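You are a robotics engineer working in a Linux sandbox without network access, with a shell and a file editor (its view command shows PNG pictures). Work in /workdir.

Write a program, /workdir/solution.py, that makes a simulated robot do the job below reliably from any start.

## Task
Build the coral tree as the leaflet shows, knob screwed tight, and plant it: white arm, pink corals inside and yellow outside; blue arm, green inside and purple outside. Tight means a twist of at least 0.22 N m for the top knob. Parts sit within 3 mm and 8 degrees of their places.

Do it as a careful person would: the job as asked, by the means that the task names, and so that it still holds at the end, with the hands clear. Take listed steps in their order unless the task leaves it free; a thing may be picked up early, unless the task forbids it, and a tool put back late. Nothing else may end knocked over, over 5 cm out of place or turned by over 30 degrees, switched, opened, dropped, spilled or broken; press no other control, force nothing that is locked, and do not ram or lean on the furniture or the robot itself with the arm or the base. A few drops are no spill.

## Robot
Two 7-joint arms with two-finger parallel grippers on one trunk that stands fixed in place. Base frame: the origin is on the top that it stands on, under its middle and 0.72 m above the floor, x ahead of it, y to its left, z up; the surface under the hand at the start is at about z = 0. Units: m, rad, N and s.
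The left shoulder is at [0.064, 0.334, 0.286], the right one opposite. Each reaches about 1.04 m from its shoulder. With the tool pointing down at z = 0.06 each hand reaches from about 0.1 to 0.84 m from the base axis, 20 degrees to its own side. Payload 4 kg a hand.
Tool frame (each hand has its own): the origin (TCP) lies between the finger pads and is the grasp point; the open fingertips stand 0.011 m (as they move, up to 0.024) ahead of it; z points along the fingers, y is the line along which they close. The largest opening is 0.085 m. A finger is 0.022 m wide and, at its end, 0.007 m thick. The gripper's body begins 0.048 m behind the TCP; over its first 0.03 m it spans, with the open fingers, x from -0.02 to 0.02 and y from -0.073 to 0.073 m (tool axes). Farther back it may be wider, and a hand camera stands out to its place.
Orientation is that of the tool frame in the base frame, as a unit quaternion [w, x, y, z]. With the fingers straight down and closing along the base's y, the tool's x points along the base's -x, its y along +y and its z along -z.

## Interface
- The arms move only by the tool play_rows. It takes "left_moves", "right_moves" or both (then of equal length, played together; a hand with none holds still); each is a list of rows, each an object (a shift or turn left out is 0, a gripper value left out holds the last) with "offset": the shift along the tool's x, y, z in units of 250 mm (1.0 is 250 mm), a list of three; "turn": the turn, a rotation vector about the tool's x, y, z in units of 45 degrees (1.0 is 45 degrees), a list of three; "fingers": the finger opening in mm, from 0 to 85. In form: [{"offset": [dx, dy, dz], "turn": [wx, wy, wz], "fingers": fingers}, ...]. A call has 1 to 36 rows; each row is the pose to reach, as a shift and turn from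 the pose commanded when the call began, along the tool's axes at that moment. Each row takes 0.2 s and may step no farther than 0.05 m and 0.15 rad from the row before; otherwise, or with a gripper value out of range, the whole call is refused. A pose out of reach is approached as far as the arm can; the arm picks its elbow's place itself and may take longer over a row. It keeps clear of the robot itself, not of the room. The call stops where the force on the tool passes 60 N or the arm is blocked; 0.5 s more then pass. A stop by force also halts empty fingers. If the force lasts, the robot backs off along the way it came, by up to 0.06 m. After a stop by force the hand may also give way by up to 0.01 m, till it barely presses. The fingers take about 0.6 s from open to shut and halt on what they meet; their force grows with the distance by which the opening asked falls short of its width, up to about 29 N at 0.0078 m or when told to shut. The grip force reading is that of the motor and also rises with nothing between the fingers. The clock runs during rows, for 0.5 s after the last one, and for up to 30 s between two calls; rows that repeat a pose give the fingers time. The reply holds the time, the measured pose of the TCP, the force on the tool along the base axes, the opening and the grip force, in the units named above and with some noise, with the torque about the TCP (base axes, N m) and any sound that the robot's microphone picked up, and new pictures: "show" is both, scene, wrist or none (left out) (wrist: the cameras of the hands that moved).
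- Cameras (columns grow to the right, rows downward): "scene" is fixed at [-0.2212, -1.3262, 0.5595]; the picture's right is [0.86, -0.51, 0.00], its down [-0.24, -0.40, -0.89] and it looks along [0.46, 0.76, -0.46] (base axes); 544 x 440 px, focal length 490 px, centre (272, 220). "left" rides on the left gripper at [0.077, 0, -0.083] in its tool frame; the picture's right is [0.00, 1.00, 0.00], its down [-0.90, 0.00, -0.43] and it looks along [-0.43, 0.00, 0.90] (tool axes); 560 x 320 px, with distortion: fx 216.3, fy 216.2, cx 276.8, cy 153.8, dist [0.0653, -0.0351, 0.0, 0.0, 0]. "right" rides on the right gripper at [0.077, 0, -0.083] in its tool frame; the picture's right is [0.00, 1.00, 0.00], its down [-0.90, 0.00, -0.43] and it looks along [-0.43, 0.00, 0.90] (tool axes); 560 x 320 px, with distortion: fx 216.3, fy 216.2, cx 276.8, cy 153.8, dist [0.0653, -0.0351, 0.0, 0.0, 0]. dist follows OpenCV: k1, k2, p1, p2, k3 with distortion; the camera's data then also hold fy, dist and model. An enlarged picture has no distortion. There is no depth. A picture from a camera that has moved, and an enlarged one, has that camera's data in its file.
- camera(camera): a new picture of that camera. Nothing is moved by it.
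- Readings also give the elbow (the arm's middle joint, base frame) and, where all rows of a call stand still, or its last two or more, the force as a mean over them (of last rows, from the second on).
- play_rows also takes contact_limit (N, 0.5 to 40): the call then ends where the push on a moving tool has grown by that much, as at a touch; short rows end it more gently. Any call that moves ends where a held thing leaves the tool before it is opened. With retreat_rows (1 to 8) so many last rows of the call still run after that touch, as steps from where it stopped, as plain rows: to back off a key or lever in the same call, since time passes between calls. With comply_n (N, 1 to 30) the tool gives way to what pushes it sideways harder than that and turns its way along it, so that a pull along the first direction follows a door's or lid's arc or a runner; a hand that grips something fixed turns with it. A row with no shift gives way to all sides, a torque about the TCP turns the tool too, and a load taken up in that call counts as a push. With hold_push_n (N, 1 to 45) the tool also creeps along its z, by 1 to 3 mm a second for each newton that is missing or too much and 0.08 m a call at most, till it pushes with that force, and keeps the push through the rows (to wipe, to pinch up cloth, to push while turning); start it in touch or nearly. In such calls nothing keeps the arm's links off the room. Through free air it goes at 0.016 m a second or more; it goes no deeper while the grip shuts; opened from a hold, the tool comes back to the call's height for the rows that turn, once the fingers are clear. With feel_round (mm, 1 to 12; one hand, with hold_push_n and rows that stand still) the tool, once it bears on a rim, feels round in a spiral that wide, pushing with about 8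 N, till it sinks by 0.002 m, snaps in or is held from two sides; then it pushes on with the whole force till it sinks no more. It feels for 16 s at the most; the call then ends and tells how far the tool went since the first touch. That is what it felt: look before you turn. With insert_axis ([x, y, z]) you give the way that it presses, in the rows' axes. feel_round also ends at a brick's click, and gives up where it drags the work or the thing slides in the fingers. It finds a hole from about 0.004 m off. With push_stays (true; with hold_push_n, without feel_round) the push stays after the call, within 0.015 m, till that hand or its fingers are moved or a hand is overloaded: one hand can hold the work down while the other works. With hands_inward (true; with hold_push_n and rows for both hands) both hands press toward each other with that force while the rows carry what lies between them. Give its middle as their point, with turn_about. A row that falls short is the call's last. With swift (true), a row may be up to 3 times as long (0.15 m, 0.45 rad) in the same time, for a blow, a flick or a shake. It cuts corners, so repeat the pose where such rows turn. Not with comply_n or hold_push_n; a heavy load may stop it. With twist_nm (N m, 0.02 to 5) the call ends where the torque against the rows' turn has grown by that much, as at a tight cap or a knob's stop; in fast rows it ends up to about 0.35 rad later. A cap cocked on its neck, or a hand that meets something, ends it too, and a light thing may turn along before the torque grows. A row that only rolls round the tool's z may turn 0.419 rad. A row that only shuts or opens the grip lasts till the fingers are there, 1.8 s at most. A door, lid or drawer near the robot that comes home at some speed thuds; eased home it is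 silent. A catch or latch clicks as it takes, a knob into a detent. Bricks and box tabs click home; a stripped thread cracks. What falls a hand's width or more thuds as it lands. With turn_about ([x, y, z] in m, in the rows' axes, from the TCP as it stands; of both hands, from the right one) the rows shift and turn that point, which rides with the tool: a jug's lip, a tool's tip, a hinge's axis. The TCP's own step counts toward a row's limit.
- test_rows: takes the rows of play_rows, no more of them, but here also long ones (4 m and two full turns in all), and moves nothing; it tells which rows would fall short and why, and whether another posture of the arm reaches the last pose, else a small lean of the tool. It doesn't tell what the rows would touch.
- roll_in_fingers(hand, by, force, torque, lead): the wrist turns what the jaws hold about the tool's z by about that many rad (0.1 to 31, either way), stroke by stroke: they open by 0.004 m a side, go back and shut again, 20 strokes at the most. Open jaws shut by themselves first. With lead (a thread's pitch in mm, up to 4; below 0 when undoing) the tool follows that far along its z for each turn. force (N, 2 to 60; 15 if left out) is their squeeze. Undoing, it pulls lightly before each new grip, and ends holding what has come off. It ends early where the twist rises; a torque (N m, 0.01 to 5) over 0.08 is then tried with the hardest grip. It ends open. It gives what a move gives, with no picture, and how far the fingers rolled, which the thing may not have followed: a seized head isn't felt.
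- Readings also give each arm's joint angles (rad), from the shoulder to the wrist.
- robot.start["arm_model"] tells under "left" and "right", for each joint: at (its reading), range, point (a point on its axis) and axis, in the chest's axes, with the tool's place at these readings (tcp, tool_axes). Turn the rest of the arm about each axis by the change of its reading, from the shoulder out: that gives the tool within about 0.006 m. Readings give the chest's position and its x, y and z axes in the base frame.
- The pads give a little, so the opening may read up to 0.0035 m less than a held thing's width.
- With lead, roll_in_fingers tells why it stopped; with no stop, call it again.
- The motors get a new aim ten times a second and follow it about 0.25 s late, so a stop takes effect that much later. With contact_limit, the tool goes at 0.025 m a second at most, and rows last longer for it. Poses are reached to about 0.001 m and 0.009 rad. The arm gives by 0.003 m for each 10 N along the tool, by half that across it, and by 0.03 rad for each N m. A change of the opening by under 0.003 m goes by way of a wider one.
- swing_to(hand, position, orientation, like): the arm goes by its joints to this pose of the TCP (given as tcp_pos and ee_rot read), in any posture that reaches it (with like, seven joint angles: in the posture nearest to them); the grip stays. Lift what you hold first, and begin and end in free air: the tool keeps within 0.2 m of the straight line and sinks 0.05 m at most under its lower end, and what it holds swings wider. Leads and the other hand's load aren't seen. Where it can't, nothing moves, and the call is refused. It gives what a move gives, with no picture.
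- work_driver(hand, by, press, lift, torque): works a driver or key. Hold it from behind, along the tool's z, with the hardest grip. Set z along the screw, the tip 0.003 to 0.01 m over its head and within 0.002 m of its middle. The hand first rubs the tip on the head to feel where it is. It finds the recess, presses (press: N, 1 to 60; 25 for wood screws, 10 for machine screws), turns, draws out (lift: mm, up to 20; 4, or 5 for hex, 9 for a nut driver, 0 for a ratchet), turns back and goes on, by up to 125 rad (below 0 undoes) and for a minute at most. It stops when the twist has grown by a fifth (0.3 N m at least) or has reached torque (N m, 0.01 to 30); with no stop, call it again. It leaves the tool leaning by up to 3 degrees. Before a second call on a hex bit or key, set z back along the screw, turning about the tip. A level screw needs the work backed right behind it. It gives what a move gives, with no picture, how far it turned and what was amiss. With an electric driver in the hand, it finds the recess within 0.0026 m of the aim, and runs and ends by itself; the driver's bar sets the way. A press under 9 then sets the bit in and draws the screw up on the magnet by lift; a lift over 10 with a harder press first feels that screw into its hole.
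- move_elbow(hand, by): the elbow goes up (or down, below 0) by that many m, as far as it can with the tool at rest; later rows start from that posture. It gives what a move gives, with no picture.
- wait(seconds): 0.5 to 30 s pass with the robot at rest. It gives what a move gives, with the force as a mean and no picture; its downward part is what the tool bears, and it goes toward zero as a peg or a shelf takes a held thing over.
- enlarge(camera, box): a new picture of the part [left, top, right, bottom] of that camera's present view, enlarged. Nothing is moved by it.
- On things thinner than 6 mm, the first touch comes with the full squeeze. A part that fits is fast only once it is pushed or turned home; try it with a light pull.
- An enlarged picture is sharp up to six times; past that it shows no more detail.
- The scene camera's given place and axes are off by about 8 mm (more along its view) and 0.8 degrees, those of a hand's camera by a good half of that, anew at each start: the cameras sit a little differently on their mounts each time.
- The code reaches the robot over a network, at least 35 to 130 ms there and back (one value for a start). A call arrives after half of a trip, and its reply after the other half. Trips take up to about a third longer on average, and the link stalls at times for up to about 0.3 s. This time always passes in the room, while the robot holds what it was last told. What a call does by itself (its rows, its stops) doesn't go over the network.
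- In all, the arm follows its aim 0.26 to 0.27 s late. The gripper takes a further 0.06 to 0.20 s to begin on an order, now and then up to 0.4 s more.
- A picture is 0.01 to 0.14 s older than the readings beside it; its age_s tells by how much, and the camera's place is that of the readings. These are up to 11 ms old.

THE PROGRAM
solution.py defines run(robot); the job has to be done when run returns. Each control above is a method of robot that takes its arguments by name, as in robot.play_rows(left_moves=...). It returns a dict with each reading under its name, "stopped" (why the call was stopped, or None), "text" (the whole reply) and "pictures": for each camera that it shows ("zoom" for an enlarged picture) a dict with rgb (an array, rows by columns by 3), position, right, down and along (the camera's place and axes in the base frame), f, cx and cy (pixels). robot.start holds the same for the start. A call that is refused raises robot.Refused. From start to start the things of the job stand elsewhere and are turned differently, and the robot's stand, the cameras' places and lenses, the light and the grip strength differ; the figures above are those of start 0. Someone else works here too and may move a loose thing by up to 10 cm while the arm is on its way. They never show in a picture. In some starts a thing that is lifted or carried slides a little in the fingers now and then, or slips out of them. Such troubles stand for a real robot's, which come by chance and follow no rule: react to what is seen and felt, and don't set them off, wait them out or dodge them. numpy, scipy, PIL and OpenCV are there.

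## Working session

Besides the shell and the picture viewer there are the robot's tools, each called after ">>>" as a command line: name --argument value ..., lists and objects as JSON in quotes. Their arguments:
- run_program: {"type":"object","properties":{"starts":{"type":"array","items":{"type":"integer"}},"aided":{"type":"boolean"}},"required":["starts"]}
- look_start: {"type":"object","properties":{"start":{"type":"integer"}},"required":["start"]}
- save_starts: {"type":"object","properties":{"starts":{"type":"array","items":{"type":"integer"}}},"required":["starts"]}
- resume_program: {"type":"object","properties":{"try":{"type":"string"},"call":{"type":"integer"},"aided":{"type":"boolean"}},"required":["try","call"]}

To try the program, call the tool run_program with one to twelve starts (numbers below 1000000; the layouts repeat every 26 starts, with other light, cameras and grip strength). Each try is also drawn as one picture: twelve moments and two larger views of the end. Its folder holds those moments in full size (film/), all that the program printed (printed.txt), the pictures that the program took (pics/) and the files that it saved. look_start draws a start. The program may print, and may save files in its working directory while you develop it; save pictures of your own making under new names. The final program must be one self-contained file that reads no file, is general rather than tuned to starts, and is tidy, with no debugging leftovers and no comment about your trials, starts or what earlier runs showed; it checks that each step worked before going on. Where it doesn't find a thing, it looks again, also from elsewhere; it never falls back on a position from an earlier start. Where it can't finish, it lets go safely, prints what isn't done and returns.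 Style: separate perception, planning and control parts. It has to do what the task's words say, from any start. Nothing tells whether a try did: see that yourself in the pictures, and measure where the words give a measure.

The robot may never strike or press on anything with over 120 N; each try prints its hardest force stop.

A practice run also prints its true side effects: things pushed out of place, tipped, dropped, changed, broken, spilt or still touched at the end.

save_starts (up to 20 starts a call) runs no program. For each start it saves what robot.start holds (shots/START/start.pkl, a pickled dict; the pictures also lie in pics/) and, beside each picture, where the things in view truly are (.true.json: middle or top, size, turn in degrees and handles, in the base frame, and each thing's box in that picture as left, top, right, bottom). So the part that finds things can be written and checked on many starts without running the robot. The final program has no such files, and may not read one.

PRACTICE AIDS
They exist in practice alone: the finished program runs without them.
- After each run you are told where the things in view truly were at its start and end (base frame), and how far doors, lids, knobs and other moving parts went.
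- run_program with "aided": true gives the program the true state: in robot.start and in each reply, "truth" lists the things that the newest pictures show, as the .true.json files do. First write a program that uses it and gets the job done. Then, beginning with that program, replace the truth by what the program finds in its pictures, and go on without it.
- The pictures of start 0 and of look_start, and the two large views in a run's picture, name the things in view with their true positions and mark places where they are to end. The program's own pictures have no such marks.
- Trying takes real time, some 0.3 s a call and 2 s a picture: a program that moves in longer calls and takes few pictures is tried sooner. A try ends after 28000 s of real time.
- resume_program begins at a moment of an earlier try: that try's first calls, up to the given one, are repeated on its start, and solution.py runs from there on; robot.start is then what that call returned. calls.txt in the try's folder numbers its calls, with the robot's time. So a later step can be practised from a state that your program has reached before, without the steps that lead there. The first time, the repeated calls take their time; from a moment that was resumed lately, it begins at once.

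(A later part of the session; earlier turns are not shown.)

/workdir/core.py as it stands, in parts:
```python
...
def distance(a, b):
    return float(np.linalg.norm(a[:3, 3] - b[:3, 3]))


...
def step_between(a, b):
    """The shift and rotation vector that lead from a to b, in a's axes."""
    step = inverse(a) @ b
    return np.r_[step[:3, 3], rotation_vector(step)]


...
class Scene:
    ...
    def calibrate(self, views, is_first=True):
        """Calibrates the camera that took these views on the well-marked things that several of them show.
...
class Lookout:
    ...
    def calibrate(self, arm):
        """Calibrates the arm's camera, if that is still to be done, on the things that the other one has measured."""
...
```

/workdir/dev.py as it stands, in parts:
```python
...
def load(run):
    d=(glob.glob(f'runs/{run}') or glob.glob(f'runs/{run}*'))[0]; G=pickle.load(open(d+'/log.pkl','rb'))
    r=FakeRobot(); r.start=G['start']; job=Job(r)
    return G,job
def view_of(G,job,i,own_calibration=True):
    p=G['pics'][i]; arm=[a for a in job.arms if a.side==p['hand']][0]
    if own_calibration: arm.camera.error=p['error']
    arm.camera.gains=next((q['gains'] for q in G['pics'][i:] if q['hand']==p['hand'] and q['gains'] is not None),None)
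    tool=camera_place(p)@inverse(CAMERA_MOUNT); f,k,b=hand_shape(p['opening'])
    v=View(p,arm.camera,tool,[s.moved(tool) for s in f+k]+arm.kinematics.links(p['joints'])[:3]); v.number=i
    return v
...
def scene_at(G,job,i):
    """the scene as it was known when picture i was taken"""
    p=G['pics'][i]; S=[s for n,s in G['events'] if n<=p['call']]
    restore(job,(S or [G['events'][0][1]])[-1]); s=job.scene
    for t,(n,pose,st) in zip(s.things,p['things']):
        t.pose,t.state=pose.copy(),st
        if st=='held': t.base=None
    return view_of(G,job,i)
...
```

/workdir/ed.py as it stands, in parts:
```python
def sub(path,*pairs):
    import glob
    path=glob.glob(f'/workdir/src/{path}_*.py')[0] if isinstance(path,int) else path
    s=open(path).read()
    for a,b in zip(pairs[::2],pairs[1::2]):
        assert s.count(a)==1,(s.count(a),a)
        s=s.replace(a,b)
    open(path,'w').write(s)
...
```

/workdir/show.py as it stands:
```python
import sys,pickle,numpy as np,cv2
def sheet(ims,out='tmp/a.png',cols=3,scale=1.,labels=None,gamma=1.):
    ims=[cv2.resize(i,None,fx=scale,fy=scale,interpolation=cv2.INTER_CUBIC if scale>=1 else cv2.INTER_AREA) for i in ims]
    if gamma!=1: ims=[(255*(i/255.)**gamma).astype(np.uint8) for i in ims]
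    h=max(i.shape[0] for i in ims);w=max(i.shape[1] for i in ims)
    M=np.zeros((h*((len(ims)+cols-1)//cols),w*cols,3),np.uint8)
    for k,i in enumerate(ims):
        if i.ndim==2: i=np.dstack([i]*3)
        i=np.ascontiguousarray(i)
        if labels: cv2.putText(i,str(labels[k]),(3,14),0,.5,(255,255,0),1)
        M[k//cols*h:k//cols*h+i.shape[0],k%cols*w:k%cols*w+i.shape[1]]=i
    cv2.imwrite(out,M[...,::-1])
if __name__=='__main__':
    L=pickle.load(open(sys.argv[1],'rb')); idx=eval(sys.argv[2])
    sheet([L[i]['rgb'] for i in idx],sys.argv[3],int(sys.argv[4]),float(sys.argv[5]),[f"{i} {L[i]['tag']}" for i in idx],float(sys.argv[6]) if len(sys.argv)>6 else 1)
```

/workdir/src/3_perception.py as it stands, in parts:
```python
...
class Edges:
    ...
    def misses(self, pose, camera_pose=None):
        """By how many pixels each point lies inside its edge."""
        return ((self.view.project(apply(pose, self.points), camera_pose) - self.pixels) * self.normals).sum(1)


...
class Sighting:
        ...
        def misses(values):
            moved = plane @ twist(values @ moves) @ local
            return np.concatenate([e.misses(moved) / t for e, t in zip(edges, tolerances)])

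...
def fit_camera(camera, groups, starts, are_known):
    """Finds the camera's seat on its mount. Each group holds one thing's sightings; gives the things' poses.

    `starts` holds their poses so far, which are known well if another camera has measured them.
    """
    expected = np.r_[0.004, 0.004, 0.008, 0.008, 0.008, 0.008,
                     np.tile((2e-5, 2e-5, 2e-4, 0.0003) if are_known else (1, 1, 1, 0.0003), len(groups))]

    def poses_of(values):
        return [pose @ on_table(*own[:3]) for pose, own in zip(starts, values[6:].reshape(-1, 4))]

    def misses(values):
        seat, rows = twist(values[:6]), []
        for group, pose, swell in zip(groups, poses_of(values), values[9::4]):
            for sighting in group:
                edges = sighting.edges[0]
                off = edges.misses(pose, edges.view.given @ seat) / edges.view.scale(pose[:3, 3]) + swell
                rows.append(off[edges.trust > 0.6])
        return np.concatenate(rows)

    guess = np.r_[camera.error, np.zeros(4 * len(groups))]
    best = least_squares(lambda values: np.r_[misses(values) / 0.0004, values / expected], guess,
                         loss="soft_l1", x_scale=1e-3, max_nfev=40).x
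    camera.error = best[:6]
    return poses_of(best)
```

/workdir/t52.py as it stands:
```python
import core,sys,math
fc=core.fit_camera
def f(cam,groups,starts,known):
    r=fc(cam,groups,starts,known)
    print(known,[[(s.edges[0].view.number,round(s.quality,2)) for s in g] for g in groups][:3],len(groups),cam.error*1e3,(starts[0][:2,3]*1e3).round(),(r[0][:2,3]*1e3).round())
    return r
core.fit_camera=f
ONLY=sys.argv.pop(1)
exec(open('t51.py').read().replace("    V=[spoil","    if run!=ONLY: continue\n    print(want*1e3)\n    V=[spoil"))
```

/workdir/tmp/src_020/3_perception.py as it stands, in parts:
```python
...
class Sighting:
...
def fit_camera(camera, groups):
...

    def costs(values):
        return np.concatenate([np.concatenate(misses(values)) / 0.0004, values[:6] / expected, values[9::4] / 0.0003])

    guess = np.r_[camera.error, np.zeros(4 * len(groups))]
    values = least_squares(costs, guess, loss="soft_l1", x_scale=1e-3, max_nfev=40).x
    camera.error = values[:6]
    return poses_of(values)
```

```bash
cd /workdir && pkill -f t51.py; cat ed.py; cat dev.py; cat src/7_job.py
```

```text
def sub(path,*pairs):
    import glob
    path=glob.glob(f'/workdir/src/{path}_*.py')[0] if isinstance(path,int) else path
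    s=open(path).read()
    for a,b in zip(pairs[::2],pairs[1::2]):
        assert s.count(a)==1,(s.count(a),a)
        s=s.replace(a,b)
    open(path,'w').write(s)
def cut(path,start,end,new):
    import glob
    path=glob.glob(f'/workdir/src/{path}_*.py')[0] if isinstance(path,int) else path
    s=open(path).read(); assert s.count(start)==1,(s.count(start),start)
    i=s.index(start); j=s.index(end,i+1) if end else len(s)
    open(path,'w').write(s[:i]+new+s[j:])
import pickle,time,json,glob,sys
from core import *
from show import sheet
np.set_printoptions(precision=2,suppress=True,linewidth=200)
NOM=frame((.077,0,-.083),Rotation.from_matrix(np.array([[0,1,0],[-.9023,0,-.4311],[-.4311,0,.9023]]).T).as_matrix())
def mkview(p,cam):
    tool=camera_place(p)@inverse(NOM); f,k,b=hand_shape(p['opening'])
    return View(p,cam,tool,[s.moved(tool) for s in f+k])
def draw(view,items,scale=1):
    im=cv2.resize(view.raw,None,fx=scale,fy=scale,interpolation=cv2.INTER_CUBIC)
    for name,s in items:
        for e in s.edges:
            if e.view is not view or not len(e.points): continue
            uv=view.project(apply(s.pose,e.points))
            for u,w in zip(uv,e.strength*(abs(e.misses(s.pose))<1.5)):
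                u=np.round((u+.5)*scale-.5).astype(int)
                if 0<=u[1]<im.shape[0] and 0<=u[0]<im.shape[1]: im[u[1],u[0]]=(0,255,0) if w>.5 else (255,0,0)
            cv2.putText(im,'%s%.2f'%(name,s.quality),tuple((uv.mean(0)*scale).astype(int)+(8,-8)),0,.4,(255,0,255),1)
    return im
KINDS=[STAND,TRAY,WEIGHT,SHORT_COLLAR,LONG_COLLAR,WHITE_ARM,BLUE_ARM,TAG,KNOB]
def lean(pose): return math.acos(np.clip(pose[2, 2], -1, 1))
class FakeRobot:
    class Refused(Exception): pass
def load(run):
    d=(glob.glob(f'runs/{run}') or glob.glob(f'runs/{run}*'))[0]; G=pickle.load(open(d+'/log.pkl','rb'))
    r=FakeRobot(); r.start=G['start']; job=Job(r)
    return G,job
def view_of(G,job,i,own_calibration=True):
    p=G['pics'][i]; arm=[a for a in job.arms if a.side==p['hand']][0]
    if own_calibration: arm.camera.error=p['error']
    arm.camera.gains=next((q['gains'] for q in G['pics'][i:] if q['hand']==p['hand'] and q['gains'] is not None),None)
    tool=camera_place(p)@inverse(CAMERA_MOUNT); f,k,b=hand_shape(p['opening'])
    v=View(p,arm.camera,tool,[s.moved(tool) for s in f+k]+arm.kinematics.links(p['joints'])[:3]); v.number=i
    return v
def P(T): return "%s yaw %.1f lean %.1f" % (np.round(T[:3, 3] * 1e3, 1), math.degrees(math.atan2(T[1, 0], T[0, 0])), math.degrees(lean(T)))
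BYNAME={k.name:k for k in KIT}
def wire(view,im,solids,col=(255,255,0),scale=1):
    for s in solids:
        c=s.corners(); n=len(c)//2
        for a,b in [(i,(i+1)%n) for i in range(n)]+[(n+i,n+(i+1)%n) for i in range(n)]+[(i,i+n) for i in range(n)]*(n==4):
            pts=np.linspace(c[a],c[b],20); pts=pts[(pts-view.eye)@view.pose[:3,2]>.02]
            if len(pts)>1: cv2.polylines(im,[((view.project(pts)+.5)*scale-.5).round().astype(np.int32)],False,col,1)
    return im
def truths(G):
    T={}
    for p in [G['start']]+G['pics']:
        t=p.get('truth') or []
        for x in (t['things'] if isinstance(t,dict) else t): T[(x['name'],tuple(x['centre']))]=x
    return list(T.values())
def err(thing,T):
    n={'stand':'tree foot'}.get(thing.kind.name,thing.kind.name)
    c=[t for t in T if n in t['name']]
    if not c: return '?'
    t=min(c,key=lambda t:np.linalg.norm(t['centre'][:2]-thing.pose[:2,3]))
    return '%.1f,%.1f,%.0f'%(*((thing.pose[:2,3]-t['centre'][:2])*1e3),(math.degrees(math.atan2(thing.pose[1,0],thing.pose[0,0]))-t['yaw']+45)%90-45)
def snap(j):
    s = j.scene
    return dict(things=[(t.kind.name, t.pose.copy(), s.things.index(t.base) if t.base else None, t.state) for t in s.things], span=s.span,
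                leaflet=[(x.pose, x.size) for x in s.leaflet], unknown=[(x.pose, x.size) for x in s.unknown])
def restore(job,S):
    s=job.scene; s.things=[Thing(BYNAME[n],p.copy(),None,st) for n,p,b,st in S['things']]
    for t,(n,p,b,st) in zip(s.things,S['things']): t.base=None if b is None else s.things[b]
    s.span=S['span']; s.leaflet=[Solid(*x) for x in S['leaflet']]; s.unknown=[Solid(*x) for x in S['unknown']]
def scene_at(G,job,i):
    """the scene as it was known when picture i was taken"""
    p=G['pics'][i]; S=[s for n,s in G['events'] if n<=p['call']]
    restore(job,(S or [G['events'][0][1]])[-1]); s=job.scene
    for t,(n,pose,st) in zip(s.things,p['things']):
        t.pose,t.state=pose.copy(),st
        if st=='held': t.base=None
    return view_of(G,job,i)
def tr(p):
    t=p.get('truth') or []
    return t['things'] if isinstance(t,dict) else t
def RUNS(*pats): return [r[5:] for r in sorted(sum([glob.glob('runs/'+p+'*') for p in pats or ('018','02')],[])) if glob.glob(r+'/log.pkl')]
def hovers(kinds,*pats):
    """(run,i,job,view,thing,true pose,is_close) for the pictures taken in fetch"""
    for run in RUNS(*pats):
        G,job=load(run)
        for i,p in enumerate(G['pics']):
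            if p['tag'].endswith('/fetch'):
                T=camera_place(p)@inverse(CAMERA_MOUNT)
                n=min((x for x in p['things'] if x[2]=='loose' and x[0] not in('stand','tray')),key=lambda x:np.linalg.norm((x[1]-T)[:2,3]))
                if BYNAME[n[0]] not in kinds: continue
                v=scene_at(G,job,i); t=min(job.scene.all(BYNAME[n[0]]),key=lambda t:distance(t.pose,n[1]))
                c=[x for x in tr(p) if x['name']==n[0] and np.linalg.norm(x['centre'][:2]-t.pose[:2,3])<.02]
                yield run,i,job,v,t,(on_table(*c[0]['centre'][:2],math.radians(c[0]['yaw']),t.pose[2,3]) if c else None),T[2,3]-t.pose[2,3]<.07
def crop(v,im,pt,r=.04,n=200):
    c=v.project(pt); s=v.scale(pt)*r; k=im.shape[1]/v.raw.shape[1]
    M=np.array([[2*s*k/n,0,(c[0]+.5-s)*k],[0,2*s*k/n,(c[1]+.5-s)*k]])
    return cv2.warpAffine(im,M,(n,n),flags=cv2.WARP_INVERSE_MAP|cv2.INTER_LINEAR)


class Pilot:
    """Brings one arm at a time through free air to where it is needed; the other one waits out of the way."""

    def __init__(self, planner):
        self.planner = planner

    def travel(self, arm, goal):
        for other in self.planner.arms:
            if other is not arm:
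                self.park(other)
        arm.is_parked = False
        self.follow_route(arm, goal)

    def park(self, arm):
        if not arm.is_parked:
            self.follow_route(arm, self.planner.parking_pose(arm))
            arm.is_parked = True

    def follow_route(self, arm, goal):
        for floor in (0.25, 0.4) if self.planner.scene.lost() else (0.0, 0.2, 0.3, 0.4):
            route = self.planner.route(arm, goal, floor)
            if route is None:
                break
            up, postures, down = route
            for pose in up[1:]:
                arm.go(pose)
            if all(arm.swing_in_stages(arm.joints, posture) for posture in postures):
                for pose in down[1:]:
                    arm.go(pose)
                return
        raise Mishap("there is no clear way for the arm")


# ======================================================================================
# The job
# ======================================================================================

OTHERS = (WEIGHT, LONG_COLLAR, SHORT_COLLAR)
SLANT = 42 * DEGREE     # of a view that is to show heights, or what lies under the tree


class Lookout:
    """Takes the cameras to where they can tell the scene what it lacks."""

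    def __init__(self, planner, pilot):
        self.planner, self.pilot, self.scene, self.arms = planner, pilot, planner.scene, planner.arms

    def look_at(self, arm, point, away, radius, facing=None, slant=0.0):
        """A view from above of what lies within that radius of the point."""
        pose, _ = self.planner.viewpoint(arm, point, away, facing, slant)
        if pose is None:
            raise Mishap("there is no place to look from")
        self.pilot.travel(arm, pose)
        if arm.camera.gains is None:
            arm.photograph().balance()
        return arm.photograph(point + ring(radius, 0))

    def glance(self, point, away, radius, facing=None, slant=0.0):
        """Like look_at with the handier arm; gives a list, which is empty if no camera can get there."""
        costs = {arm: self.planner.viewpoint(arm, point, away, facing, slant)[1] + 2 * arm.price for arm in self.arms}
        for arm in sorted(costs, key=costs.get):
            if costs[arm] < math.inf:
                with suppress(Mishap):
                    self.calibrate(arm)
                    return [self.look_at(arm, point, away, radius, facing, slant)]
        return []

    def inspect(self, point, radius, slant=0.0):
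        """Close views, if it can be done with the hand turned both ways, so that errors cancel."""
        for away in (0.25, 0.45):
            for view in self.glance(point, away, radius, None, slant):
                return [view] + self.glance(point, away, radius, math.atan2(view.tool[1, 0], view.tool[0, 0]), slant)
        return []

    def calibrate(self, arm):
        """Calibrates the arm's camera, if that is still to be done, on the things that the other one has measured."""
        if arm.camera.is_calibrated:
            return
        near, far = sorted((thing.middle for thing in self.scene.things if thing.kind in (STAND, TRAY)),
                           key=lambda point: abs(point - arm.kinematics.shoulder)[1])
        shots = ((near, 0.26, 0.13, np.pi / 2), (near, 0.45, 0.3, np.pi), (near, 0.26, 0.13, -np.pi / 2),
                 ((near + far) / 2, 0.42, 0.3, 0), (far, 0.36, 0.16, None))
        views = [self.look_at(arm, point, away, radius, facing) for point, away, radius, facing in shots
                 if self.planner.viewpoint(arm, point, away, facing)[0] is not None]
        arm.camera.is_calibrated = self.scene.calibrate(views, is_first=False)

    def find_stand(self, arm):
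        """Looks along the table till the stand shows plainly. Gives the wide views of its surroundings."""
        for y in (-0.3, 0.1, -0.7, 0.4):
            views = [self.look_at(arm, np.array([0.26, y, 0]), 0.48, 0.35, 0)]
            glimpse = self.scene.plainest(views, STAND)
            if glimpse and glimpse.quality > 0.42:
                views += [self.look_at(arm, glimpse.pose[:3, 3] + aside * Y, 0.47, 0.26, np.pi) for aside in (-0.28, 0, 0.28)]
                seen = self.scene.plainest(views, STAND)
                if seen.quality > 0.56:
                    self.scene.things.append(Thing(STAND, seen.pose))
                    return views
        raise Mishap("the stand is not to be seen")

    def survey(self):
        """Finds the leaflet and all things of the kit, and calibrates the first camera."""
        scene, arm = self.scene, self.arms[0]
        for each in self.arms:
            each.move(shift(z=UNKNOWN_HEIGHT + 0.08 - each.pose[2, 3]) @ each.pose)
        views = self.find_stand(arm)
        stand = scene.all(STAND)[0]
        scene.calibrate(views)
        scene.note_leaflet(views)
        scene.fence()
        views += [self.look_at(arm, stand.middle + 0.08 * Z, 0.23, 0.115, facing) for facing in (np.pi / 2, -np.pi / 2)]
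        scene.calibrate(views)
        scene.note_leaflet(views[:-2])
        scene.discover(views[:-2], LANDMARKS)
        arm.camera.is_calibrated = scene.calibrate(views)
        scene.fence()
        scene.discover(views, OTHERS)
        for kind in LANDMARKS + OTHERS:
            while kind in scene.missing():
                scene.things.append(Thing(kind, self.hunt(kind, stand.middle, views)))
                scene.fence()
        views += self.review(scene.all(TRAY)[0])
        self.find_lost()
        scene.read_tray(views)

    def hunt(self, kind, around, views=(), is_anywhere=False):
        """The pose of a thing of this kind: looks in those views, around the point, and then all over the table."""
        ys = np.arange(-0.5, 0.6, 0.25) + self.scene.all(STAND)[0].middle[1]
        places = [(np.array([x, y, 0]), facing, 0.0) for y in ys for x, facing in ((0.12, 0), (0.38, np.pi))]
        places += [(around * (1, 1, 0), None, 0.0)] + [(around * (1, 1, 0), facing, SLANT) for facing in (1.5, -1.5)]
        places.sort(key=lambda place: np.linalg.norm(place[0] - around) + 0.2 * place[2])
        tried = []
        for views in itertools.chain([views], (self.glance(point, 0.45, 0.24, *how) for point, *how in places)):
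            for seen in self.scene.candidates(views, kind, is_anywhere)[:2]:
                middle = apply(seen.pose, kind.middle)
                if seen.quality > 0.3 and all(np.linalg.norm(middle - other) > 0.02 for other in tried):
                    tried.append(middle)
                    close = self.inspect(middle + Z * kind.corners[:, 2].max() / 2, kind.radius + 0.05)
                    for again in self.scene.candidates(close, kind, is_anywhere)[:1]:
                        if again.quality > (0.42 if seen.quality > 0.55 else 0.55):
                            return again.pose
        raise Mishap(f"the {kind.name} is not to be found")

    def trace(self, thing):
        """The pose of a lost thing. A part that was last above its seat has most likely slid down to it."""
        kind = thing.kind
        for base, place, _ in self.scene.seats(kind):
            seat = base.pose @ place
            *aside, above = (thing.pose - seat)[:3, 3]
            if math.hypot(*aside) < 0.01 and not kind.peg:
                views = self.inspect(thing.middle - Z * above / 2, max(above, kind.radius) + 0.04, SLANT)
                seen = views and self.scene.sight_above(views, kind, seat, max(above, 0.001))
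                if seen and seen.quality > 0.5:
                    return seen.pose
        return self.hunt(kind, thing.middle, is_anywhere=True)

    def find_lost(self):
        for thing in self.scene.lost():
            self.scene.settle(thing, self.trace(thing))

    def review(self, thing):
        """Looks from above whether the thing and those round it are where they should be. Gives the views."""
        top = np.r_[thing.root.middle[:2], max(solid.high[2] for solid in thing.root.solids)]
        views = self.inspect(top, 0.13)
        self.scene.review(views)
        return views


class Job:
    def __init__(self, robot):
        self.arms = [Arm(robot, side) for side in ("right", "left")]
        self.scene = Scene(TRUNK + [arm.kinematics.column for arm in self.arms])
        self.planner = Planner(self.scene, self.arms)
        self.pilot = Pilot(self.planner)
        self.lookout = Lookout(self.planner, self.pilot)
        self.is_tight = False

    def fetch(self, plan):
        """Takes the thing and lifts it."""
        arm, thing, grip, scene = plan.arm, plan.thing, plan.grip, self.scene
        self.lookout.calibrate(arm)
        arm.set_fingers(plan.pick.opening)
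        self.pilot.travel(arm, plan.pick.hover)
        views = [arm.photograph()]
        is_there = not scene.lacks(views, thing) if thing.kind.peg else scene.update(views, thing)
        pick = is_there and self.planner.adjusted_pick(plan)
        if not pick:
            raise Mishap(f"the {thing.kind.name} is not where it was")
        if pick.opening != plan.pick.opening:
            arm.set_fingers(pick.opening)
        arm.go(pick.hover)
        try:
            if arm.move(pick.grasp, CAREFUL, contact_limit=5):
                raise Mishap(f"the hand met something on its way to the {thing.kind.name}")
            if not (thing.kind.peg or scene.is_at_hand(arm.photograph(), thing)):
                raise Mishap(f"the {thing.kind.name} is not between the fingers")
            arm.set_fingers(0.0)
            if not grip.least_width < arm.opening < grip.width + 0.0035:
                raise Mishap(f"the fingers did not close on the {thing.kind.name}")
        except Mishap:
            arm.set_fingers(pick.opening)
            arm.move(pick.hover, 0.1)
            raise
        in_hand = inverse(arm.pose) @ thing.pose
        arm.load, arm.grip, arm.in_hand = thing, grip, in_hand if grip.is_rough else between_pads(thing.kind, in_hand)
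        thing.state, thing.base = "held", None
        arm.go(shift(z=0.02) @ pick.grasp, 0.05)
        arm.go(pick.hover)

    def check_aim(self, arm, seat):
        """Looks from above the seat at the load and the seat. Gives whether the seat is where it should be."""
        kind, view = arm.load.kind, arm.photograph()
        if kind in ARMS:
            seen = locate_held(view, kind, arm.in_hand)
            if seen.quality < 0.4:
                raise Mishap(f"the {kind.name} has shifted in the fingers")
            arm.in_hand = inverse(view.tool) @ seen.pose
        if seat.base is None:
            return True
        return self.scene.update_by_hole(view, seat.base, seat.place) if kind.peg else self.scene.follow(view, seat.base)

    def deliver(self, arm, seat, turned):
        """Brings the arm's load into the seat and lets go of it there."""
        thing = arm.load

        def goal():
            return seat.pose @ turned @ inverse(arm.in_hand)

        for is_last in (seat.base is None, True):
            self.pilot.travel(arm, above_seat(goal(), seat))
            if self.check_aim(arm, seat) or is_last:
                arm.go(above_seat(goal(), seat))
                is_in, has_felt = arm.insert(goal(), seat.depth)
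                if is_in:
                    break
                arm.rise(above_seat(goal(), seat)[2, 3] - arm.pose[2, 3])
            if is_last:
                raise Mishap(f"the {thing.kind.name} does not go into its place")
            self.lookout.review(seat.base)
            self.lookout.find_lost()
        thing.pose, thing.base, arm.load = seat.pose @ turned, seat.base, None
        thing.state = "loose" if seat.base is None or seat.base.kind is TRAY else "fitted"
        opening = arm.opening + RELEASE
        if thing.kind is KNOB and seat.base:
            self.is_tight = arm.screw_tight(1.5 * TIGHT)
        arm.set_fingers(opening)
        arm.rise(max(seat.depth + 0.035, 0.08))
        if seat.base and has_felt:
            self.lookout.review(seat.base)
        if arm.grip.is_rough or thing.is_toppled or not thing.stands:
            thing.lose()

    def set_aside(self, arm):
        """Puts down whatever the arm holds, at a free place if that can be done."""
        for seat in self.planner.free_places(arm.load, {}) if arm.load else ():
            turned = self.planner.put(arm, seat)
            if turned is not None:
                with suppress(Mishap):
                    self.deliver(arm, seat, turned)
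                break
        if arm.load:
            with suppress(Mishap):
                arm.put_down()

    def attempt(self, step):
        """Makes one transfer toward the step. After a mishap it frees the hand and looks how things stand."""
        self.lookout.find_lost()
        if step not in self.planner.open_steps():
            return
        plan = self.planner.plan(step)
        if not plan:
            for thing in self.scene.all(step.kind, "loose"):
                thing.lose()
            raise Mishap(f"no hand can bring the {step.kind.name} to its place")
        touched = [plan.thing]
        try:
            self.fetch(plan)
            touched.insert(0, plan.seat.base)
            self.deliver(plan.arm, plan.seat, plan.turned)
        except Mishap:
            self.planner.failed.append(plan)
            self.set_aside(plan.arm)
            for thing in touched:
                if thing and thing.stands:
                    self.lookout.review(thing)
            raise

    def carry_out(self, step):
        """Does one step of the leaflet."""
        troubles = []
        for _ in range(12):
            try:
                self.attempt(step)
            except Mishap as mishap:
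                troubles.append(str(mishap))
                if troubles.count(str(mishap)) > 4:
                    raise
                print(f"Trying again, as {mishap}.")
            if step not in self.planner.open_steps():
                return
        raise Mishap(f"the {step.kind.name} did not reach its place in many attempts")

    def build(self):
        self.lookout.survey()
        stand, tray = self.scene.all(STAND) + self.scene.all(TRAY)
        for _ in range(3):
            for step in self.planner.open_steps():
                self.carry_out(step)
                if step.kind is KNOB:
                    self.lookout.review(stand)
                    self.lookout.review(tray)
            self.lookout.review(stand)
            if not self.planner.open_steps():
                break

    def finish(self):
        """Takes the hands clear and tells what is left undone."""
        for arm in self.arms:
            with suppress(Mishap, arm.robot.Refused):
                self.set_aside(arm)
                self.pilot.park(arm)
        left = [step.kind.name for step in self.planner.open_steps()] + ["tightening the knob"] * (not self.is_tight)
        print("Not done: " + ", ".join(left) + "." if left else "The coral tree is built, tight and planted.")


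def run(robot):
    job = Job(robot)
    try:
        job.build()
    except Exception as reason:
        print(f"Giving up, as {reason}.")
    job.finish()
```

```bash
cd /workdir && cat src/6_control.py; cat build.py
```

```text
# ======================================================================================
# Control
# ======================================================================================

ROW_TIME, MOST_ROWS = 0.2, 36
CAREFUL, CREEPING = 0.025, 0.01     # speeds where a touch is possible, and where it is likely
SLIDE = 0.012                       # a load may have slid down by this much in the fingers


class Mishap(Exception):
    """Something did not go as planned; the step may be tried again."""


class Arm:
    """One arm with its hand and camera.

    The place that comes with a picture is truer than the joints' reading of the tool, so the poses
    that go in and out are corrected by the difference last seen between the two.
    """

    def __init__(self, robot, side):
        start = robot.start
        self.robot, self.side = robot, side
        self.kinematics = Kinematics(start["arm_model"][side],
                                     frame(start["chest position"], np.transpose(start["chest axes"])))
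        self.camera, self.lens = Camera(), start["pictures"][side]
        self.load = self.grip = self.in_hand = None
        self.is_parked = False
        self.bias = np.zeros(6)
        self.read(start)
        self.aim = self.reading

    @property
    def price(self):
        """What it costs to bring this arm to work."""
        return 1.0 * self.is_parked + 1.0 * (not self.camera.is_calibrated)

    @property
    def pose(self):
        return self.biased(self.reading, self.bias)

    @staticmethod
    def biased(pose, bias):
        return frame(pose[:3, 3] + bias[:3], (turn(bias[3:]) @ pose)[:3, :3])

    def read(self, reply):
        def value(name):
            return np.array(reply[f"{self.side}_{name}"], float)

        self.reading = frame(value("tcp_pos"), Rotation.from_quat(np.roll(value("ee_rot"), -1)).as_matrix())
        self.joints, self.torque, self.opening = value("joint angles"), value("torque"), float(value("opening"))
        if self.load:
            self.load.pose = self.pose @ self.in_hand
        return reply["stopped"]

    def check_grip(self, stopped):
        """Notes the load as lost if the fingers close on nothing."""
        if self.load and (self.opening < self.grip.least_width - 0.0015 or "left the tool" in (stopped or "")):
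            thing, self.load = self.load, None
            thing.lose()
            self.set_fingers(self.grip.width + RELEASE)
            raise Mishap(f"the {thing.kind.name} has slipped out of the fingers")

    def play(self, steps, opening=None, **options):
        """Plays rows, each a shift and rotation vector from the present aim. Gives why they stopped, or None."""
        rows = [{"offset": list(step[:3] / 0.25), "turn": list(step[3:] / (45 * DEGREE))} for step in steps]
        if opening is not None:
            rows = [{**row, "fingers": 1000 * min(opening, WIDE_OPEN)} for row in rows]
        stopped = self.read(self.robot.play_rows(**{self.side + "_moves": rows}, **options))
        done, whole = step_between(self.aim, self.reading), steps[-1]
        weights = whole * (1, 1, 1, 0.01, 0.01, 0.01)
        self.aim = self.aim @ twist(whole * (done @ weights / (whole @ weights + 1e-12) if stopped else 1))
        if distance(self.aim, self.reading) > 0.006 or angle(self.aim, self.reading) > 0.05:
            stopped = stopped or "the arm fell short"
        if stopped and "on the row's line" not in stopped:
            self.aim = self.reading
        self.check_grip(stopped)
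        return stopped

    def move(self, goal, speed=0.2, **options):
        """Goes straight to the goal and eases in. Gives why it stopped on the way, or None."""
        while True:
            step = step_between(self.aim, self.biased(goal, -self.bias))
            n = math.ceil(max(np.linalg.norm(step[:3]) / (speed * ROW_TIME), np.linalg.norm(step[3:]) / 0.13, 1))
            shares = np.r_[np.arange(1, n), [n - 0.3] * bool(speed > 0.03), n] / n
            stopped = self.play([step * share for share in shares[:MOST_ROWS]], **options)
            if stopped or len(shares) <= MOST_ROWS:
                return stopped

    def go(self, goal, speed=0.2):
        """A straight move through free air."""
        self.expect_no_stop(self.move(goal, speed))

    def expect_no_stop(self, stopped):
        if stopped:
            self.move(shift(z=0.08) @ self.pose, CAREFUL, contact_limit=5)
            raise Mishap("the arm was stopped on its way")

    def swing(self, posture):
        """Goes to that posture by the joints. Gives whether the robot found a way."""
        aim = self.biased(self.kinematics.forward(posture)[2], -self.bias)
        quaternion = np.roll(Rotation.from_matrix(aim[:3, :3]).as_quat(), 1)
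        try:
            stopped = self.read(self.robot.swing_to(hand=self.side, position=list(aim[:3, 3]), orientation=list(quaternion),
                                                    like=list(posture)))
        except self.robot.Refused:
            return False
        self.aim = self.reading if stopped else aim
        self.check_grip(stopped)
        self.expect_no_stop(stopped)
        return True

    def swing_in_stages(self, first, last):
        """Like swing, but halves a swing that the robot will not make in one."""
        middle = (first + last) / 2
        return self.swing(last) or (abs(last - first).max() > 0.3
                                    and self.swing_in_stages(first, middle) and self.swing_in_stages(middle, last))

    def feel(self):
        """Presses the load on the rim that it has met and feels round for the way in."""
        self.play([np.zeros(6)] * 2, hold_push_n=8, feel_round=4, insert_axis=list(-self.aim[2, :3]))
        self.aim = frame(self.reading[:3, 3], self.aim[:3, :3])

    def insert(self, goal, depth):
        """Lowers the load to the goal, through an opening `depth` above it.

        Gives whether it is in, and whether it had to feel its way, which may drag the work along.
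        """
        def gap():
            return self.pose[2, 3] - goal[2, 3]

        home, has_felt = min(0.6 * depth or SLIDE, SLIDE), False
        for _ in range(3):
            for height, speed in ((depth + SLIDE, CAREFUL), (depth - 0.026, CREEPING), (SLIDE, CAREFUL), (0.0003, CREEPING)):
                if 0 < height < gap() and self.move(shift(z=height) @ goal, speed, contact_limit=8):
                    break
            before = gap()
            if not home < before < depth + SLIDE:
                break
            self.feel()
            goal, has_felt = frame((*self.pose[:2, 3], goal[2, 3]), goal[:3, :3]), True
            if not home < gap() < before - 0.002:
                break
        return gap() < home, has_felt

    def rise(self, by):
        """Goes straight up, gently at first."""
        start = self.biased(self.aim, self.bias)
        self.move(shift(z=0.02) @ start, 0.05)
        self.move(shift(z=max(by, 0.02)) @ start, 0.15)

    def put_down(self):
        """Lowers the load on to whatever is under it and lets go."""
        thing = self.load
        self.move(shift(z=-min(solid.low[2] for solid in thing.solids)) @ self.pose, CAREFUL, contact_limit=3)
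        self.load = None
        thing.lose()
        self.set_fingers(self.opening + RELEASE)
        self.rise(0.08)

    def screw_tight(self, torque):
        """Turns what is between the fingers down its thread. Gives whether it then withstands that torque."""
        rolled = 0.0
        for _ in range(8):
            reply = self.robot.roll_in_fingers(hand=self.side, by=31, lead=1000 * THREAD_PITCH, torque=torque)
            stopped = self.read(reply)
            self.aim, rolled = self.reading, rolled + reply["fingers rolled"]
            if stopped and (self.withstands(torque) or self.withstands(torque)):
                return rolled > 2 * np.pi * 0.6 * THREAD_LENGTH / THREAD_PITCH
        return False

    def withstands(self, torque):
        """Grips hard, turns a little and lets go. Gives whether the twist grew by that torque."""
        opening = self.opening
        self.set_fingers(0.0)
        stopped = self.play([np.r_[0, 0, 0, 0, 0, 0.003 * k] for k in range(1, 25)], twist_nm=torque)
        self.set_fingers(opening)
        return "torque" in (stopped or "")

    def set_fingers(self, opening):
        self.play([np.zeros(6)], opening)

    def photograph(self, points=None):
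        """A view, once the arm is at rest, that is enlarged to show these points; without any, the widest view."""
        self.check_grip(self.read(self.robot.wait(seconds=0.5)))
        height, width = self.lens["rgb"].shape[:2]
        size = np.array([width, height])
        low, high = np.zeros(2), size
        if points is not None:
            local = apply(inverse(self.pose @ CAMERA_MOUNT @ twist(self.camera.error)), points)
            pixels = (self.lens["cx"], self.lens["cy"]) + self.lens["f"] * local[:, :2] / np.maximum(local[:, 2:], 0.01)
            pixels = np.clip(pixels, 0, size)
            half = size * max(min(1.2 * (np.ptp(pixels, axis=0) / size).max(), 1), 0.3) / 2
            middle = np.clip((pixels.min(0) + pixels.max(0)) / 2, half, size - half)
            low, high = middle - half, middle + half
        picture = self.robot.enlarge(camera=self.side, box=[round(edge) for edge in (*low, *high)])["pictures"]["zoom"]
        tool = camera_place(picture) @ inverse(CAMERA_MOUNT)
        self.bias = np.r_[tool[:3, 3] - self.reading[:3, 3], rotation_vector(tool @ inverse(self.reading))]
        fingers, knuckles, _ = hand_shape(self.opening)
        own = [solid.moved(tool) for solid in fingers + knuckles] + self.kinematics.links(self.joints)[:3]
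        return View(picture, self.camera, tool, own)

import glob,sys
src=''.join(open(f).read() for f in sorted(glob.glob('/workdir/src/[0-9]_*.py'))).rstrip('\n')+'\n'
open('/workdir/core.py','w').write(src)
for extra in sys.argv[1:]:
    src+='\n\n'+open(extra).read()
open('/workdir/solution.py','w').write(src)
import ast,builtins,importlib,numpy,re
core=importlib.import_module('core'); text=open('/workdir/core.py').read(); tree=ast.parse(text)
N=list(ast.walk(tree))
stored={n.id for n in N if isinstance(n,ast.Name) and isinstance(n.ctx,ast.Store)}|{n.arg for n in N if isinstance(n,ast.arg)}
defs={n.name for n in N if isinstance(n,(ast.FunctionDef,ast.ClassDef))}
import symtable
def walk(t):
    for s in t.get_symbols():
        if t.get_name()!='top' and s.is_global() and s.is_referenced() and not hasattr(core,s.get_name()) and not hasattr(builtins,s.get_name()): print('UNDEFINED',s.get_name(),'in',t.get_name())
        if 0 and s.is_local() and not s.is_referenced() and not s.get_name().startswith(('_','.','self')) and not any(s.get_name() in d.get_identifiers() for d in desc(t)): print('unused local',s.get_name(),'in',t.get_name())
    for c in t.get_children(): walk(c)
def desc(t): return [d for c in t.get_children() for d in [c]+desc(c)]
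walk(symtable.symtable(text,'core','exec'))
own={n.attr for n in N if isinstance(n,ast.Attribute) and isinstance(n.ctx,ast.Store)}|defs|{n.target.id for n in N if isinstance(n,ast.AnnAssign)}|{'NORMALS'}
lib=set().union(*map(dir,(numpy,numpy.linalg,numpy.ndarray,core.cv2,core.math,core.itertools,core.Rotation,list,dict,set,str)))|{'start','Refused','play_rows','swing_to','enlarge','roll_in_fingers','wait','x','camera','test_rows'}
used={n.attr for n in N if isinstance(n,ast.Attribute) and isinstance(n.ctx,ast.Load)}
for a in used-own-lib: print('UNKNOWN ATTRIBUTE',a)
used|={n.id for n in N if isinstance(n,ast.Name) and isinstance(n.ctx,ast.Load)}
tops={t.id for n in tree.body if isinstance(n,ast.Assign) for x in n.targets for t in ast.walk(x) if isinstance(t,ast.Name)}
u=(own|tops)-used-{'run','__init__','__post_init__'}
if u: print('unused:',*sorted(u))
```

```bash
cd /workdir && cat > e1.py <<'EOF'
from ed import *
sub(3,'''    guess = np.r_[camera.error, np.zeros(4 * len(groups))]
    best = least_squares(lambda values: np.r_[misses(values) / 0.0004, values / expected], guess,
                         loss="soft_l1", x_scale=1e-3, max_nfev=40).x
''','''    def costs(values):
        off = misses(values) / 0.0004
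        return np.r_[0.5 * off / np.sqrt(1 + np.hypot(1, off)), values / expected]     # stray edges count for less

    best = least_squares(costs, np.r_[camera.error, np.zeros(4 * len(groups))], x_scale=1e-3, max_nfev=40).x
''','''np.tile((2e-5, 2e-5, 2e-4, 0.0003)''','''np.tile((0.0001, 0.0001, 0.001, 0.0003)''')
EOF
python e1.py && python build.py && OMP_NUM_THREADS=1 OPENBLAS_NUM_THREADS=1 python t52.py 027_start120 -18 026 027
(OMP_NUM_THREADS=1 OPENBLAS_NUM_THREADS=1 python t51.py -18 026 027 028 029 030 > tmp/o1.txt 2>&1 &
OMP_NUM_THREADS=1 OPENBLAS_NUM_THREADS=1 python t51.py 18 026 027 028 029 030 > tmp/o2.txt 2>&1; wait; cat tmp/o1.txt tmp/o2.txt)
```

```text
[ -0.46  -2.11 -18.     1.94   2.38  -5.71]
False [[(2, 0.97), (3, 0.96), (4, 0.93)]] 1 [  0.51  -0.09 -18.75   1.17   3.3   -5.39] [ 288. -533.] [ 288. -522.]
False [[(1, 0.98), (2, 0.96), (3, 0.96), (4, 0.91)]] 1 [ -1.23  -2.03 -18.82   1.74   3.    -5.38] [ 288. -522.] [ 290. -520.]
False [[(1, 0.98), (2, 0.96), (3, 0.96), (4, 0.91)]] 1 [ -1.25  -2.05 -18.81   1.74   3.1   -5.34] [ 290. -520.] [ 290. -520.]
False [[(1, 0.98), (2, 0.96), (3, 0.96), (4, 0.91), (5, 0.89), (6, 0.92)]] 1 [ -0.29  -2.28 -18.5    1.13   1.8   -5.15] [ 290. -520.] [ 290. -520.]
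False [[(1, 0.98), (2, 0.96), (3, 0.96), (4, 0.92), (5, 0.87), (6, 0.9)]] 1 [ -0.28  -2.32 -18.44   1.07   1.78  -5.26] [ 290. -520.] [ 290. -520.]
False [[(1, 0.98), (2, 0.96), (3, 0.96), (4, 0.93), (5, 0.88), (6, 0.9)]] 1 [ -0.27  -2.32 -18.44   1.06   1.77  -5.24] [ 290. -520.] [ 290. -520.]
False [[(1, 0.98), (2, 0.96), (3, 0.96), (4, 0.92), (5, 0.88), (6, 0.9)], [(2, 0.97), (3, 0.98)], [(2, 0.97), (3, 0.98)]] 6 [ -0.45  -2.08 -18.01   2.05   2.26  -5.74] [ 290. -520.] [ 290. -520.]
False [[(1, 0.99), (2, 0.97), (3, 0.96), (4, 0.92), (5, 0.88), (6, 0.9)], [(2, 0.97), (3, 0.98)], [(2, 0.97), (3, 0.98)]] 6 [ -0.5   -2.12 -17.92   1.89   2.45  -5.65] [ 290. -520.] [ 290. -520.]
False [[(1, 0.99), (2, 0.97), (3, 0.96), (4, 0.92), (5, 0.89), (6, 0.9)], [(2, 0.97), (3, 0.98)], [(2, 0.97), (3, 0.98)]] 6 [ -0.49  -2.12 -17.92   1.9    2.44  -5.67] [ 290. -520.] [ 290. -520.]
True [[(17, 0.9), (19, 0.88), (20, 0.9)], [(17, 0.93), (19, 0.97)], [(17, 0.98), (19, 0.98)]] 5 [ -0.15  -2.07 -18.09   2.13   2.12  -5.48] [ 290. -520.] [ 290. -520.]
True [[(17, 0.92), (19, 0.8), (20, 0.93)], [(17, 0.97), (19, 0.96)], [(17, 0.98), (19, 0.98)]] 5 [ -0.15  -2.07 -18.09   2.17   2.15  -5.47] [ 290. -520.] [ 290. -520.]
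True [[(17, 0.92), (19, 0.79), (20, 0.93)], [(17, 0.97), (19, 0.96)], [(17, 0.98), (19, 0.98)]] 5 [ -0.16  -2.02 -18.08   2.25   2.16  -5.45] [ 290. -520.] [ 290. -520.]
along -0.018 2 median [0.17 0.05 0.08 0.17 0.14 0.15] plainest [0.7  0.73 0.84] cpu 20
Still running in the background as job /tmp/bash_jobs.1000/8890e903d64e (pid 11910).
```

```bash
cd /workdir && cat tmp/o1.txt tmp/o2.txt
```

```text
027_start112 right [-0.02 -0.01  0.07  0.01  0.06 -0.03] ['long collar'] [0.84 0.92]
027_start148 left True [-0.62  0.06  0.91  0.12  1.93  7.27]
028_start1 left True [  5.28  -0.19   4.46  -5.37 -12.04  -2.04]
028_start2 right [-0.03 -0.06  0.08 -0.15  0.04 -0.05] ['long collar'] [0.92 0.96]
028_start8 right [-0.05  0.04  0.08  0.12  0.15  0.06] ['long collar'] [0.8 0.9]
029_start221 left True [-1.77  2.23  1.85  7.59  1.51  6.42]
along -0.018 65 median [0.03 0.06 0.08 0.21 0.08 0.07] plainest [0.65 0.82 0.92] cpu 723
027_start109 right [-0.04  0.18  0.29  0.42 -0.16  0.48] ['tray', 'ballast weight', 'long collar', 'white arm', 'blue arm', 'short collar', 'number tag', 'top knob'] [0.87 0.9 ]
027_start112 right [ 0.   -0.02  0.05 -0.03  0.01 -0.03] ['long collar'] [0.87 0.88]
027_start148 left True [-0.64  0.04  0.66  0.04  1.87  7.  ]
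028_start2 right [ 0.47 -0.58 -0.3  -2.31 -0.52  0.43] ['tray', 'ballast weight', 'long collar', 'white arm', 'blue arm', 'short collar', 'number tag', 'top knob'] [0.87 0.87]
028_start8 right [-0.03  0.04  0.05  0.11  0.11 -0.04] ['long collar'] [0.9  0.92]
029_start221 left True [ 0.42  1.48  0.98  6.01 -3.35  4.85]
along 0.018 65 median [0.04 0.07 0.06 0.12 0.11 0.07] plainest [0.23 0.81 0.9 ] cpu 705
```

```bash
cd /workdir && cat > t53.py <<'EOF'
from dev import *
import core
fc=core.fit_camera
def f(cam,groups,starts,known):
    r=fc(cam,groups,starts,known)
    names=[min(job.scene.things,key=lambda t:distance(t.pose,s)).kind.name for s in starts]
    print('  ',{n:[(s.edges[0].view.number,round(s.quality,2)) for s in g] for n,g in zip(names,groups)},cam.error*1e3)
    print('      ',[step_between(s,p)[[0,1,5]]*1e3 for s,p in zip(starts,r)])
    return r
core.fit_camera=f
for run in sys.argv[1:]:
    G,job=load(run); L=G['pics']
    I=[i for i,p in enumerate(L) if p['hand']=='left' and p['tag'].endswith('calibrate/look_at')]
    true=[p['error'] for p in L if p['hand']=='left'][-1]; scene_at(G,job,I[0]); cam=job.arms[1].camera; cam.error=np.zeros(6)
    print(run,I,true*1e3,[(t.kind.name,t.state) for t in job.scene.things if t.state!='loose'])
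    job.scene.calibrate([view_of(G,job,i,False) for i in I[1:]],False)
EOF
python t53.py 027_start148 028_start1 029_start221; cat ov.py
```

```text
027_start148 [53, 54, 55, 56, 57] [ 3.1  -1.79 -4.5   0.05  2.59 -0.29] [('blue arm', 'fitted'), ('white arm', 'fitted'), ('number tag', 'fitted'), ('top knob', 'fitted'), ('ballast weight', 'fitted'), ('ballast weight', 'fitted'), ('long collar', 'fitted'), ('long collar', 'fitted'), ('short collar', 'fitted'), ('pink coral', 'fitted')]
   {'tray': [(54, 0.88), (55, 0.97), (56, 0.74), (57, 0.94)]} [ 2.32 -1.65 -3.41  0.24  4.84  6.39]
       [array([ 0.25, -0.17,  1.5 ])]
   {'tray': [(54, 0.86), (55, 0.91), (56, 0.93), (57, 0.93)]} [ 2.27 -1.83 -3.72 -0.24  4.94  7.19]
       [array([ 0.23, -0.19,  1.48])]
   {'tray': [(54, 0.83), (55, 0.9), (56, 0.92), (57, 0.92)]} [ 2.28 -1.8  -3.68 -0.09  4.94  7.09]
       [array([ 0.24, -0.2 ,  1.55])]
028_start1 [54, 55, 56, 57, 58] [-6.34 -2.44 -2.12 -2.28  8.48  6.43] [('blue arm', 'fitted'), ('white arm', 'fitted'), ('number tag', 'fitted'), ('top knob', 'fitted'), ('ballast weight', 'fitted'), ('ballast weight', 'fitted'), ('long collar', 'fitted'), ('long collar', 'fitted'), ('short collar', 'fitted'), ('pink coral', 'fitted')]
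   {'top knob': [(56, 0.89), (58, 0.9)], 'tray': [(55, 0.94), (56, 0.91), (57, 0.84), (58, 0.89)]} [-3.09 -3.56 -1.23 -7.69  1.25  5.58]
       [array([-0.03,  0.08,  0.  ]), array([ 0.19,  0.36, -1.4 ])]
   {'blue arm': [(56, 0.77), (58, 0.83)], 'top knob': [(56, 0.79), (58, 0.73)], 'tray': [(55, 0.62), (56, 0.55), (58, 0.69)]} [ -1.43  -4.31   1.94 -11.9   -2.91   4.49]
       [array([ 0.06,  0.23, -1.51]), array([-0.04,  0.2 ,  0.11]), array([ 0.19,  0.34, -0.19])]
   {'blue arm': [(56, 0.79), (58, 0.83)], 'top knob': [(56, 0.66), (58, 0.62)], 'tray': [(55, 0.62), (56, 0.66), (57, 0.59), (58, 0.79)]} [-0.69 -3.23  2.53 -8.38 -4.44  3.39]
       [array([ 0.03,  0.11, -0.72]), array([-0.03,  0.12,  0.1 ]), array([ 0.19,  0.39, -0.38])]
029_start221 [60, 61, 62, 63, 64] [ 0.68 -1.27  0.23 -1.69 -6.11 -8.7 ] [('blue arm', 'fitted'), ('white arm', 'fitted'), ('number tag', 'fitted'), ('top knob', 'fitted'), ('ballast weight', 'fitted'), ('ballast weight', 'fitted'), ('long collar', 'fitted'), ('long collar', 'fitted'), ('short collar', 'fitted'), ('pink coral', 'fitted')]
   {'tray': [(61, 0.83), (62, 0.93), (63, 0.8), (64, 0.8)]} [-1.21  1.15  1.7   6.32 -4.32 -2.66]
       [array([-0.43,  0.12, -1.88])]
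   {'tray': [(61, 0.94), (62, 0.95), (63, 0.92), (64, 0.79)]} [-0.3   0.79  1.7   5.62 -6.37 -2.2 ]
       [array([-0.45,  0.09, -1.84])]
   {'tray': [(61, 0.94), (62, 0.95), (63, 0.92), (64, 0.8)]} [-0.85  1.07  1.52  6.3  -5.26 -2.24]
       [array([-0.44,  0.1 , -1.86])]
from dev import *
G,job=load(sys.argv[1]); ims=[]; L=G['pics']; idx=[i for i in eval(sys.argv[2]) if i<len(L)]
a=sys.argv[3:]+[None]*3
for i in idx:
    v=view_of(G,job,i); im=v.raw.copy(); p=L[i]
    if a[2]!='load':
      for n,pose,st in p['things']:
        if st!='held': wire(v,im,[s.moved(pose) for s in BYNAME[n].solids[:1 if BYNAME[n] in CORALS else 3]])
    if p['load']: wire(v,im,[s.moved(v.tool@p['load'][1]) for s in BYNAME[p['load'][0]].solids[:1]],(255,0,0))
    ims.append(im)
sheet(ims,'tmp/a.png',int(a[0] or 4),float(a[1] or .7),[str(i) for i in idx])
```

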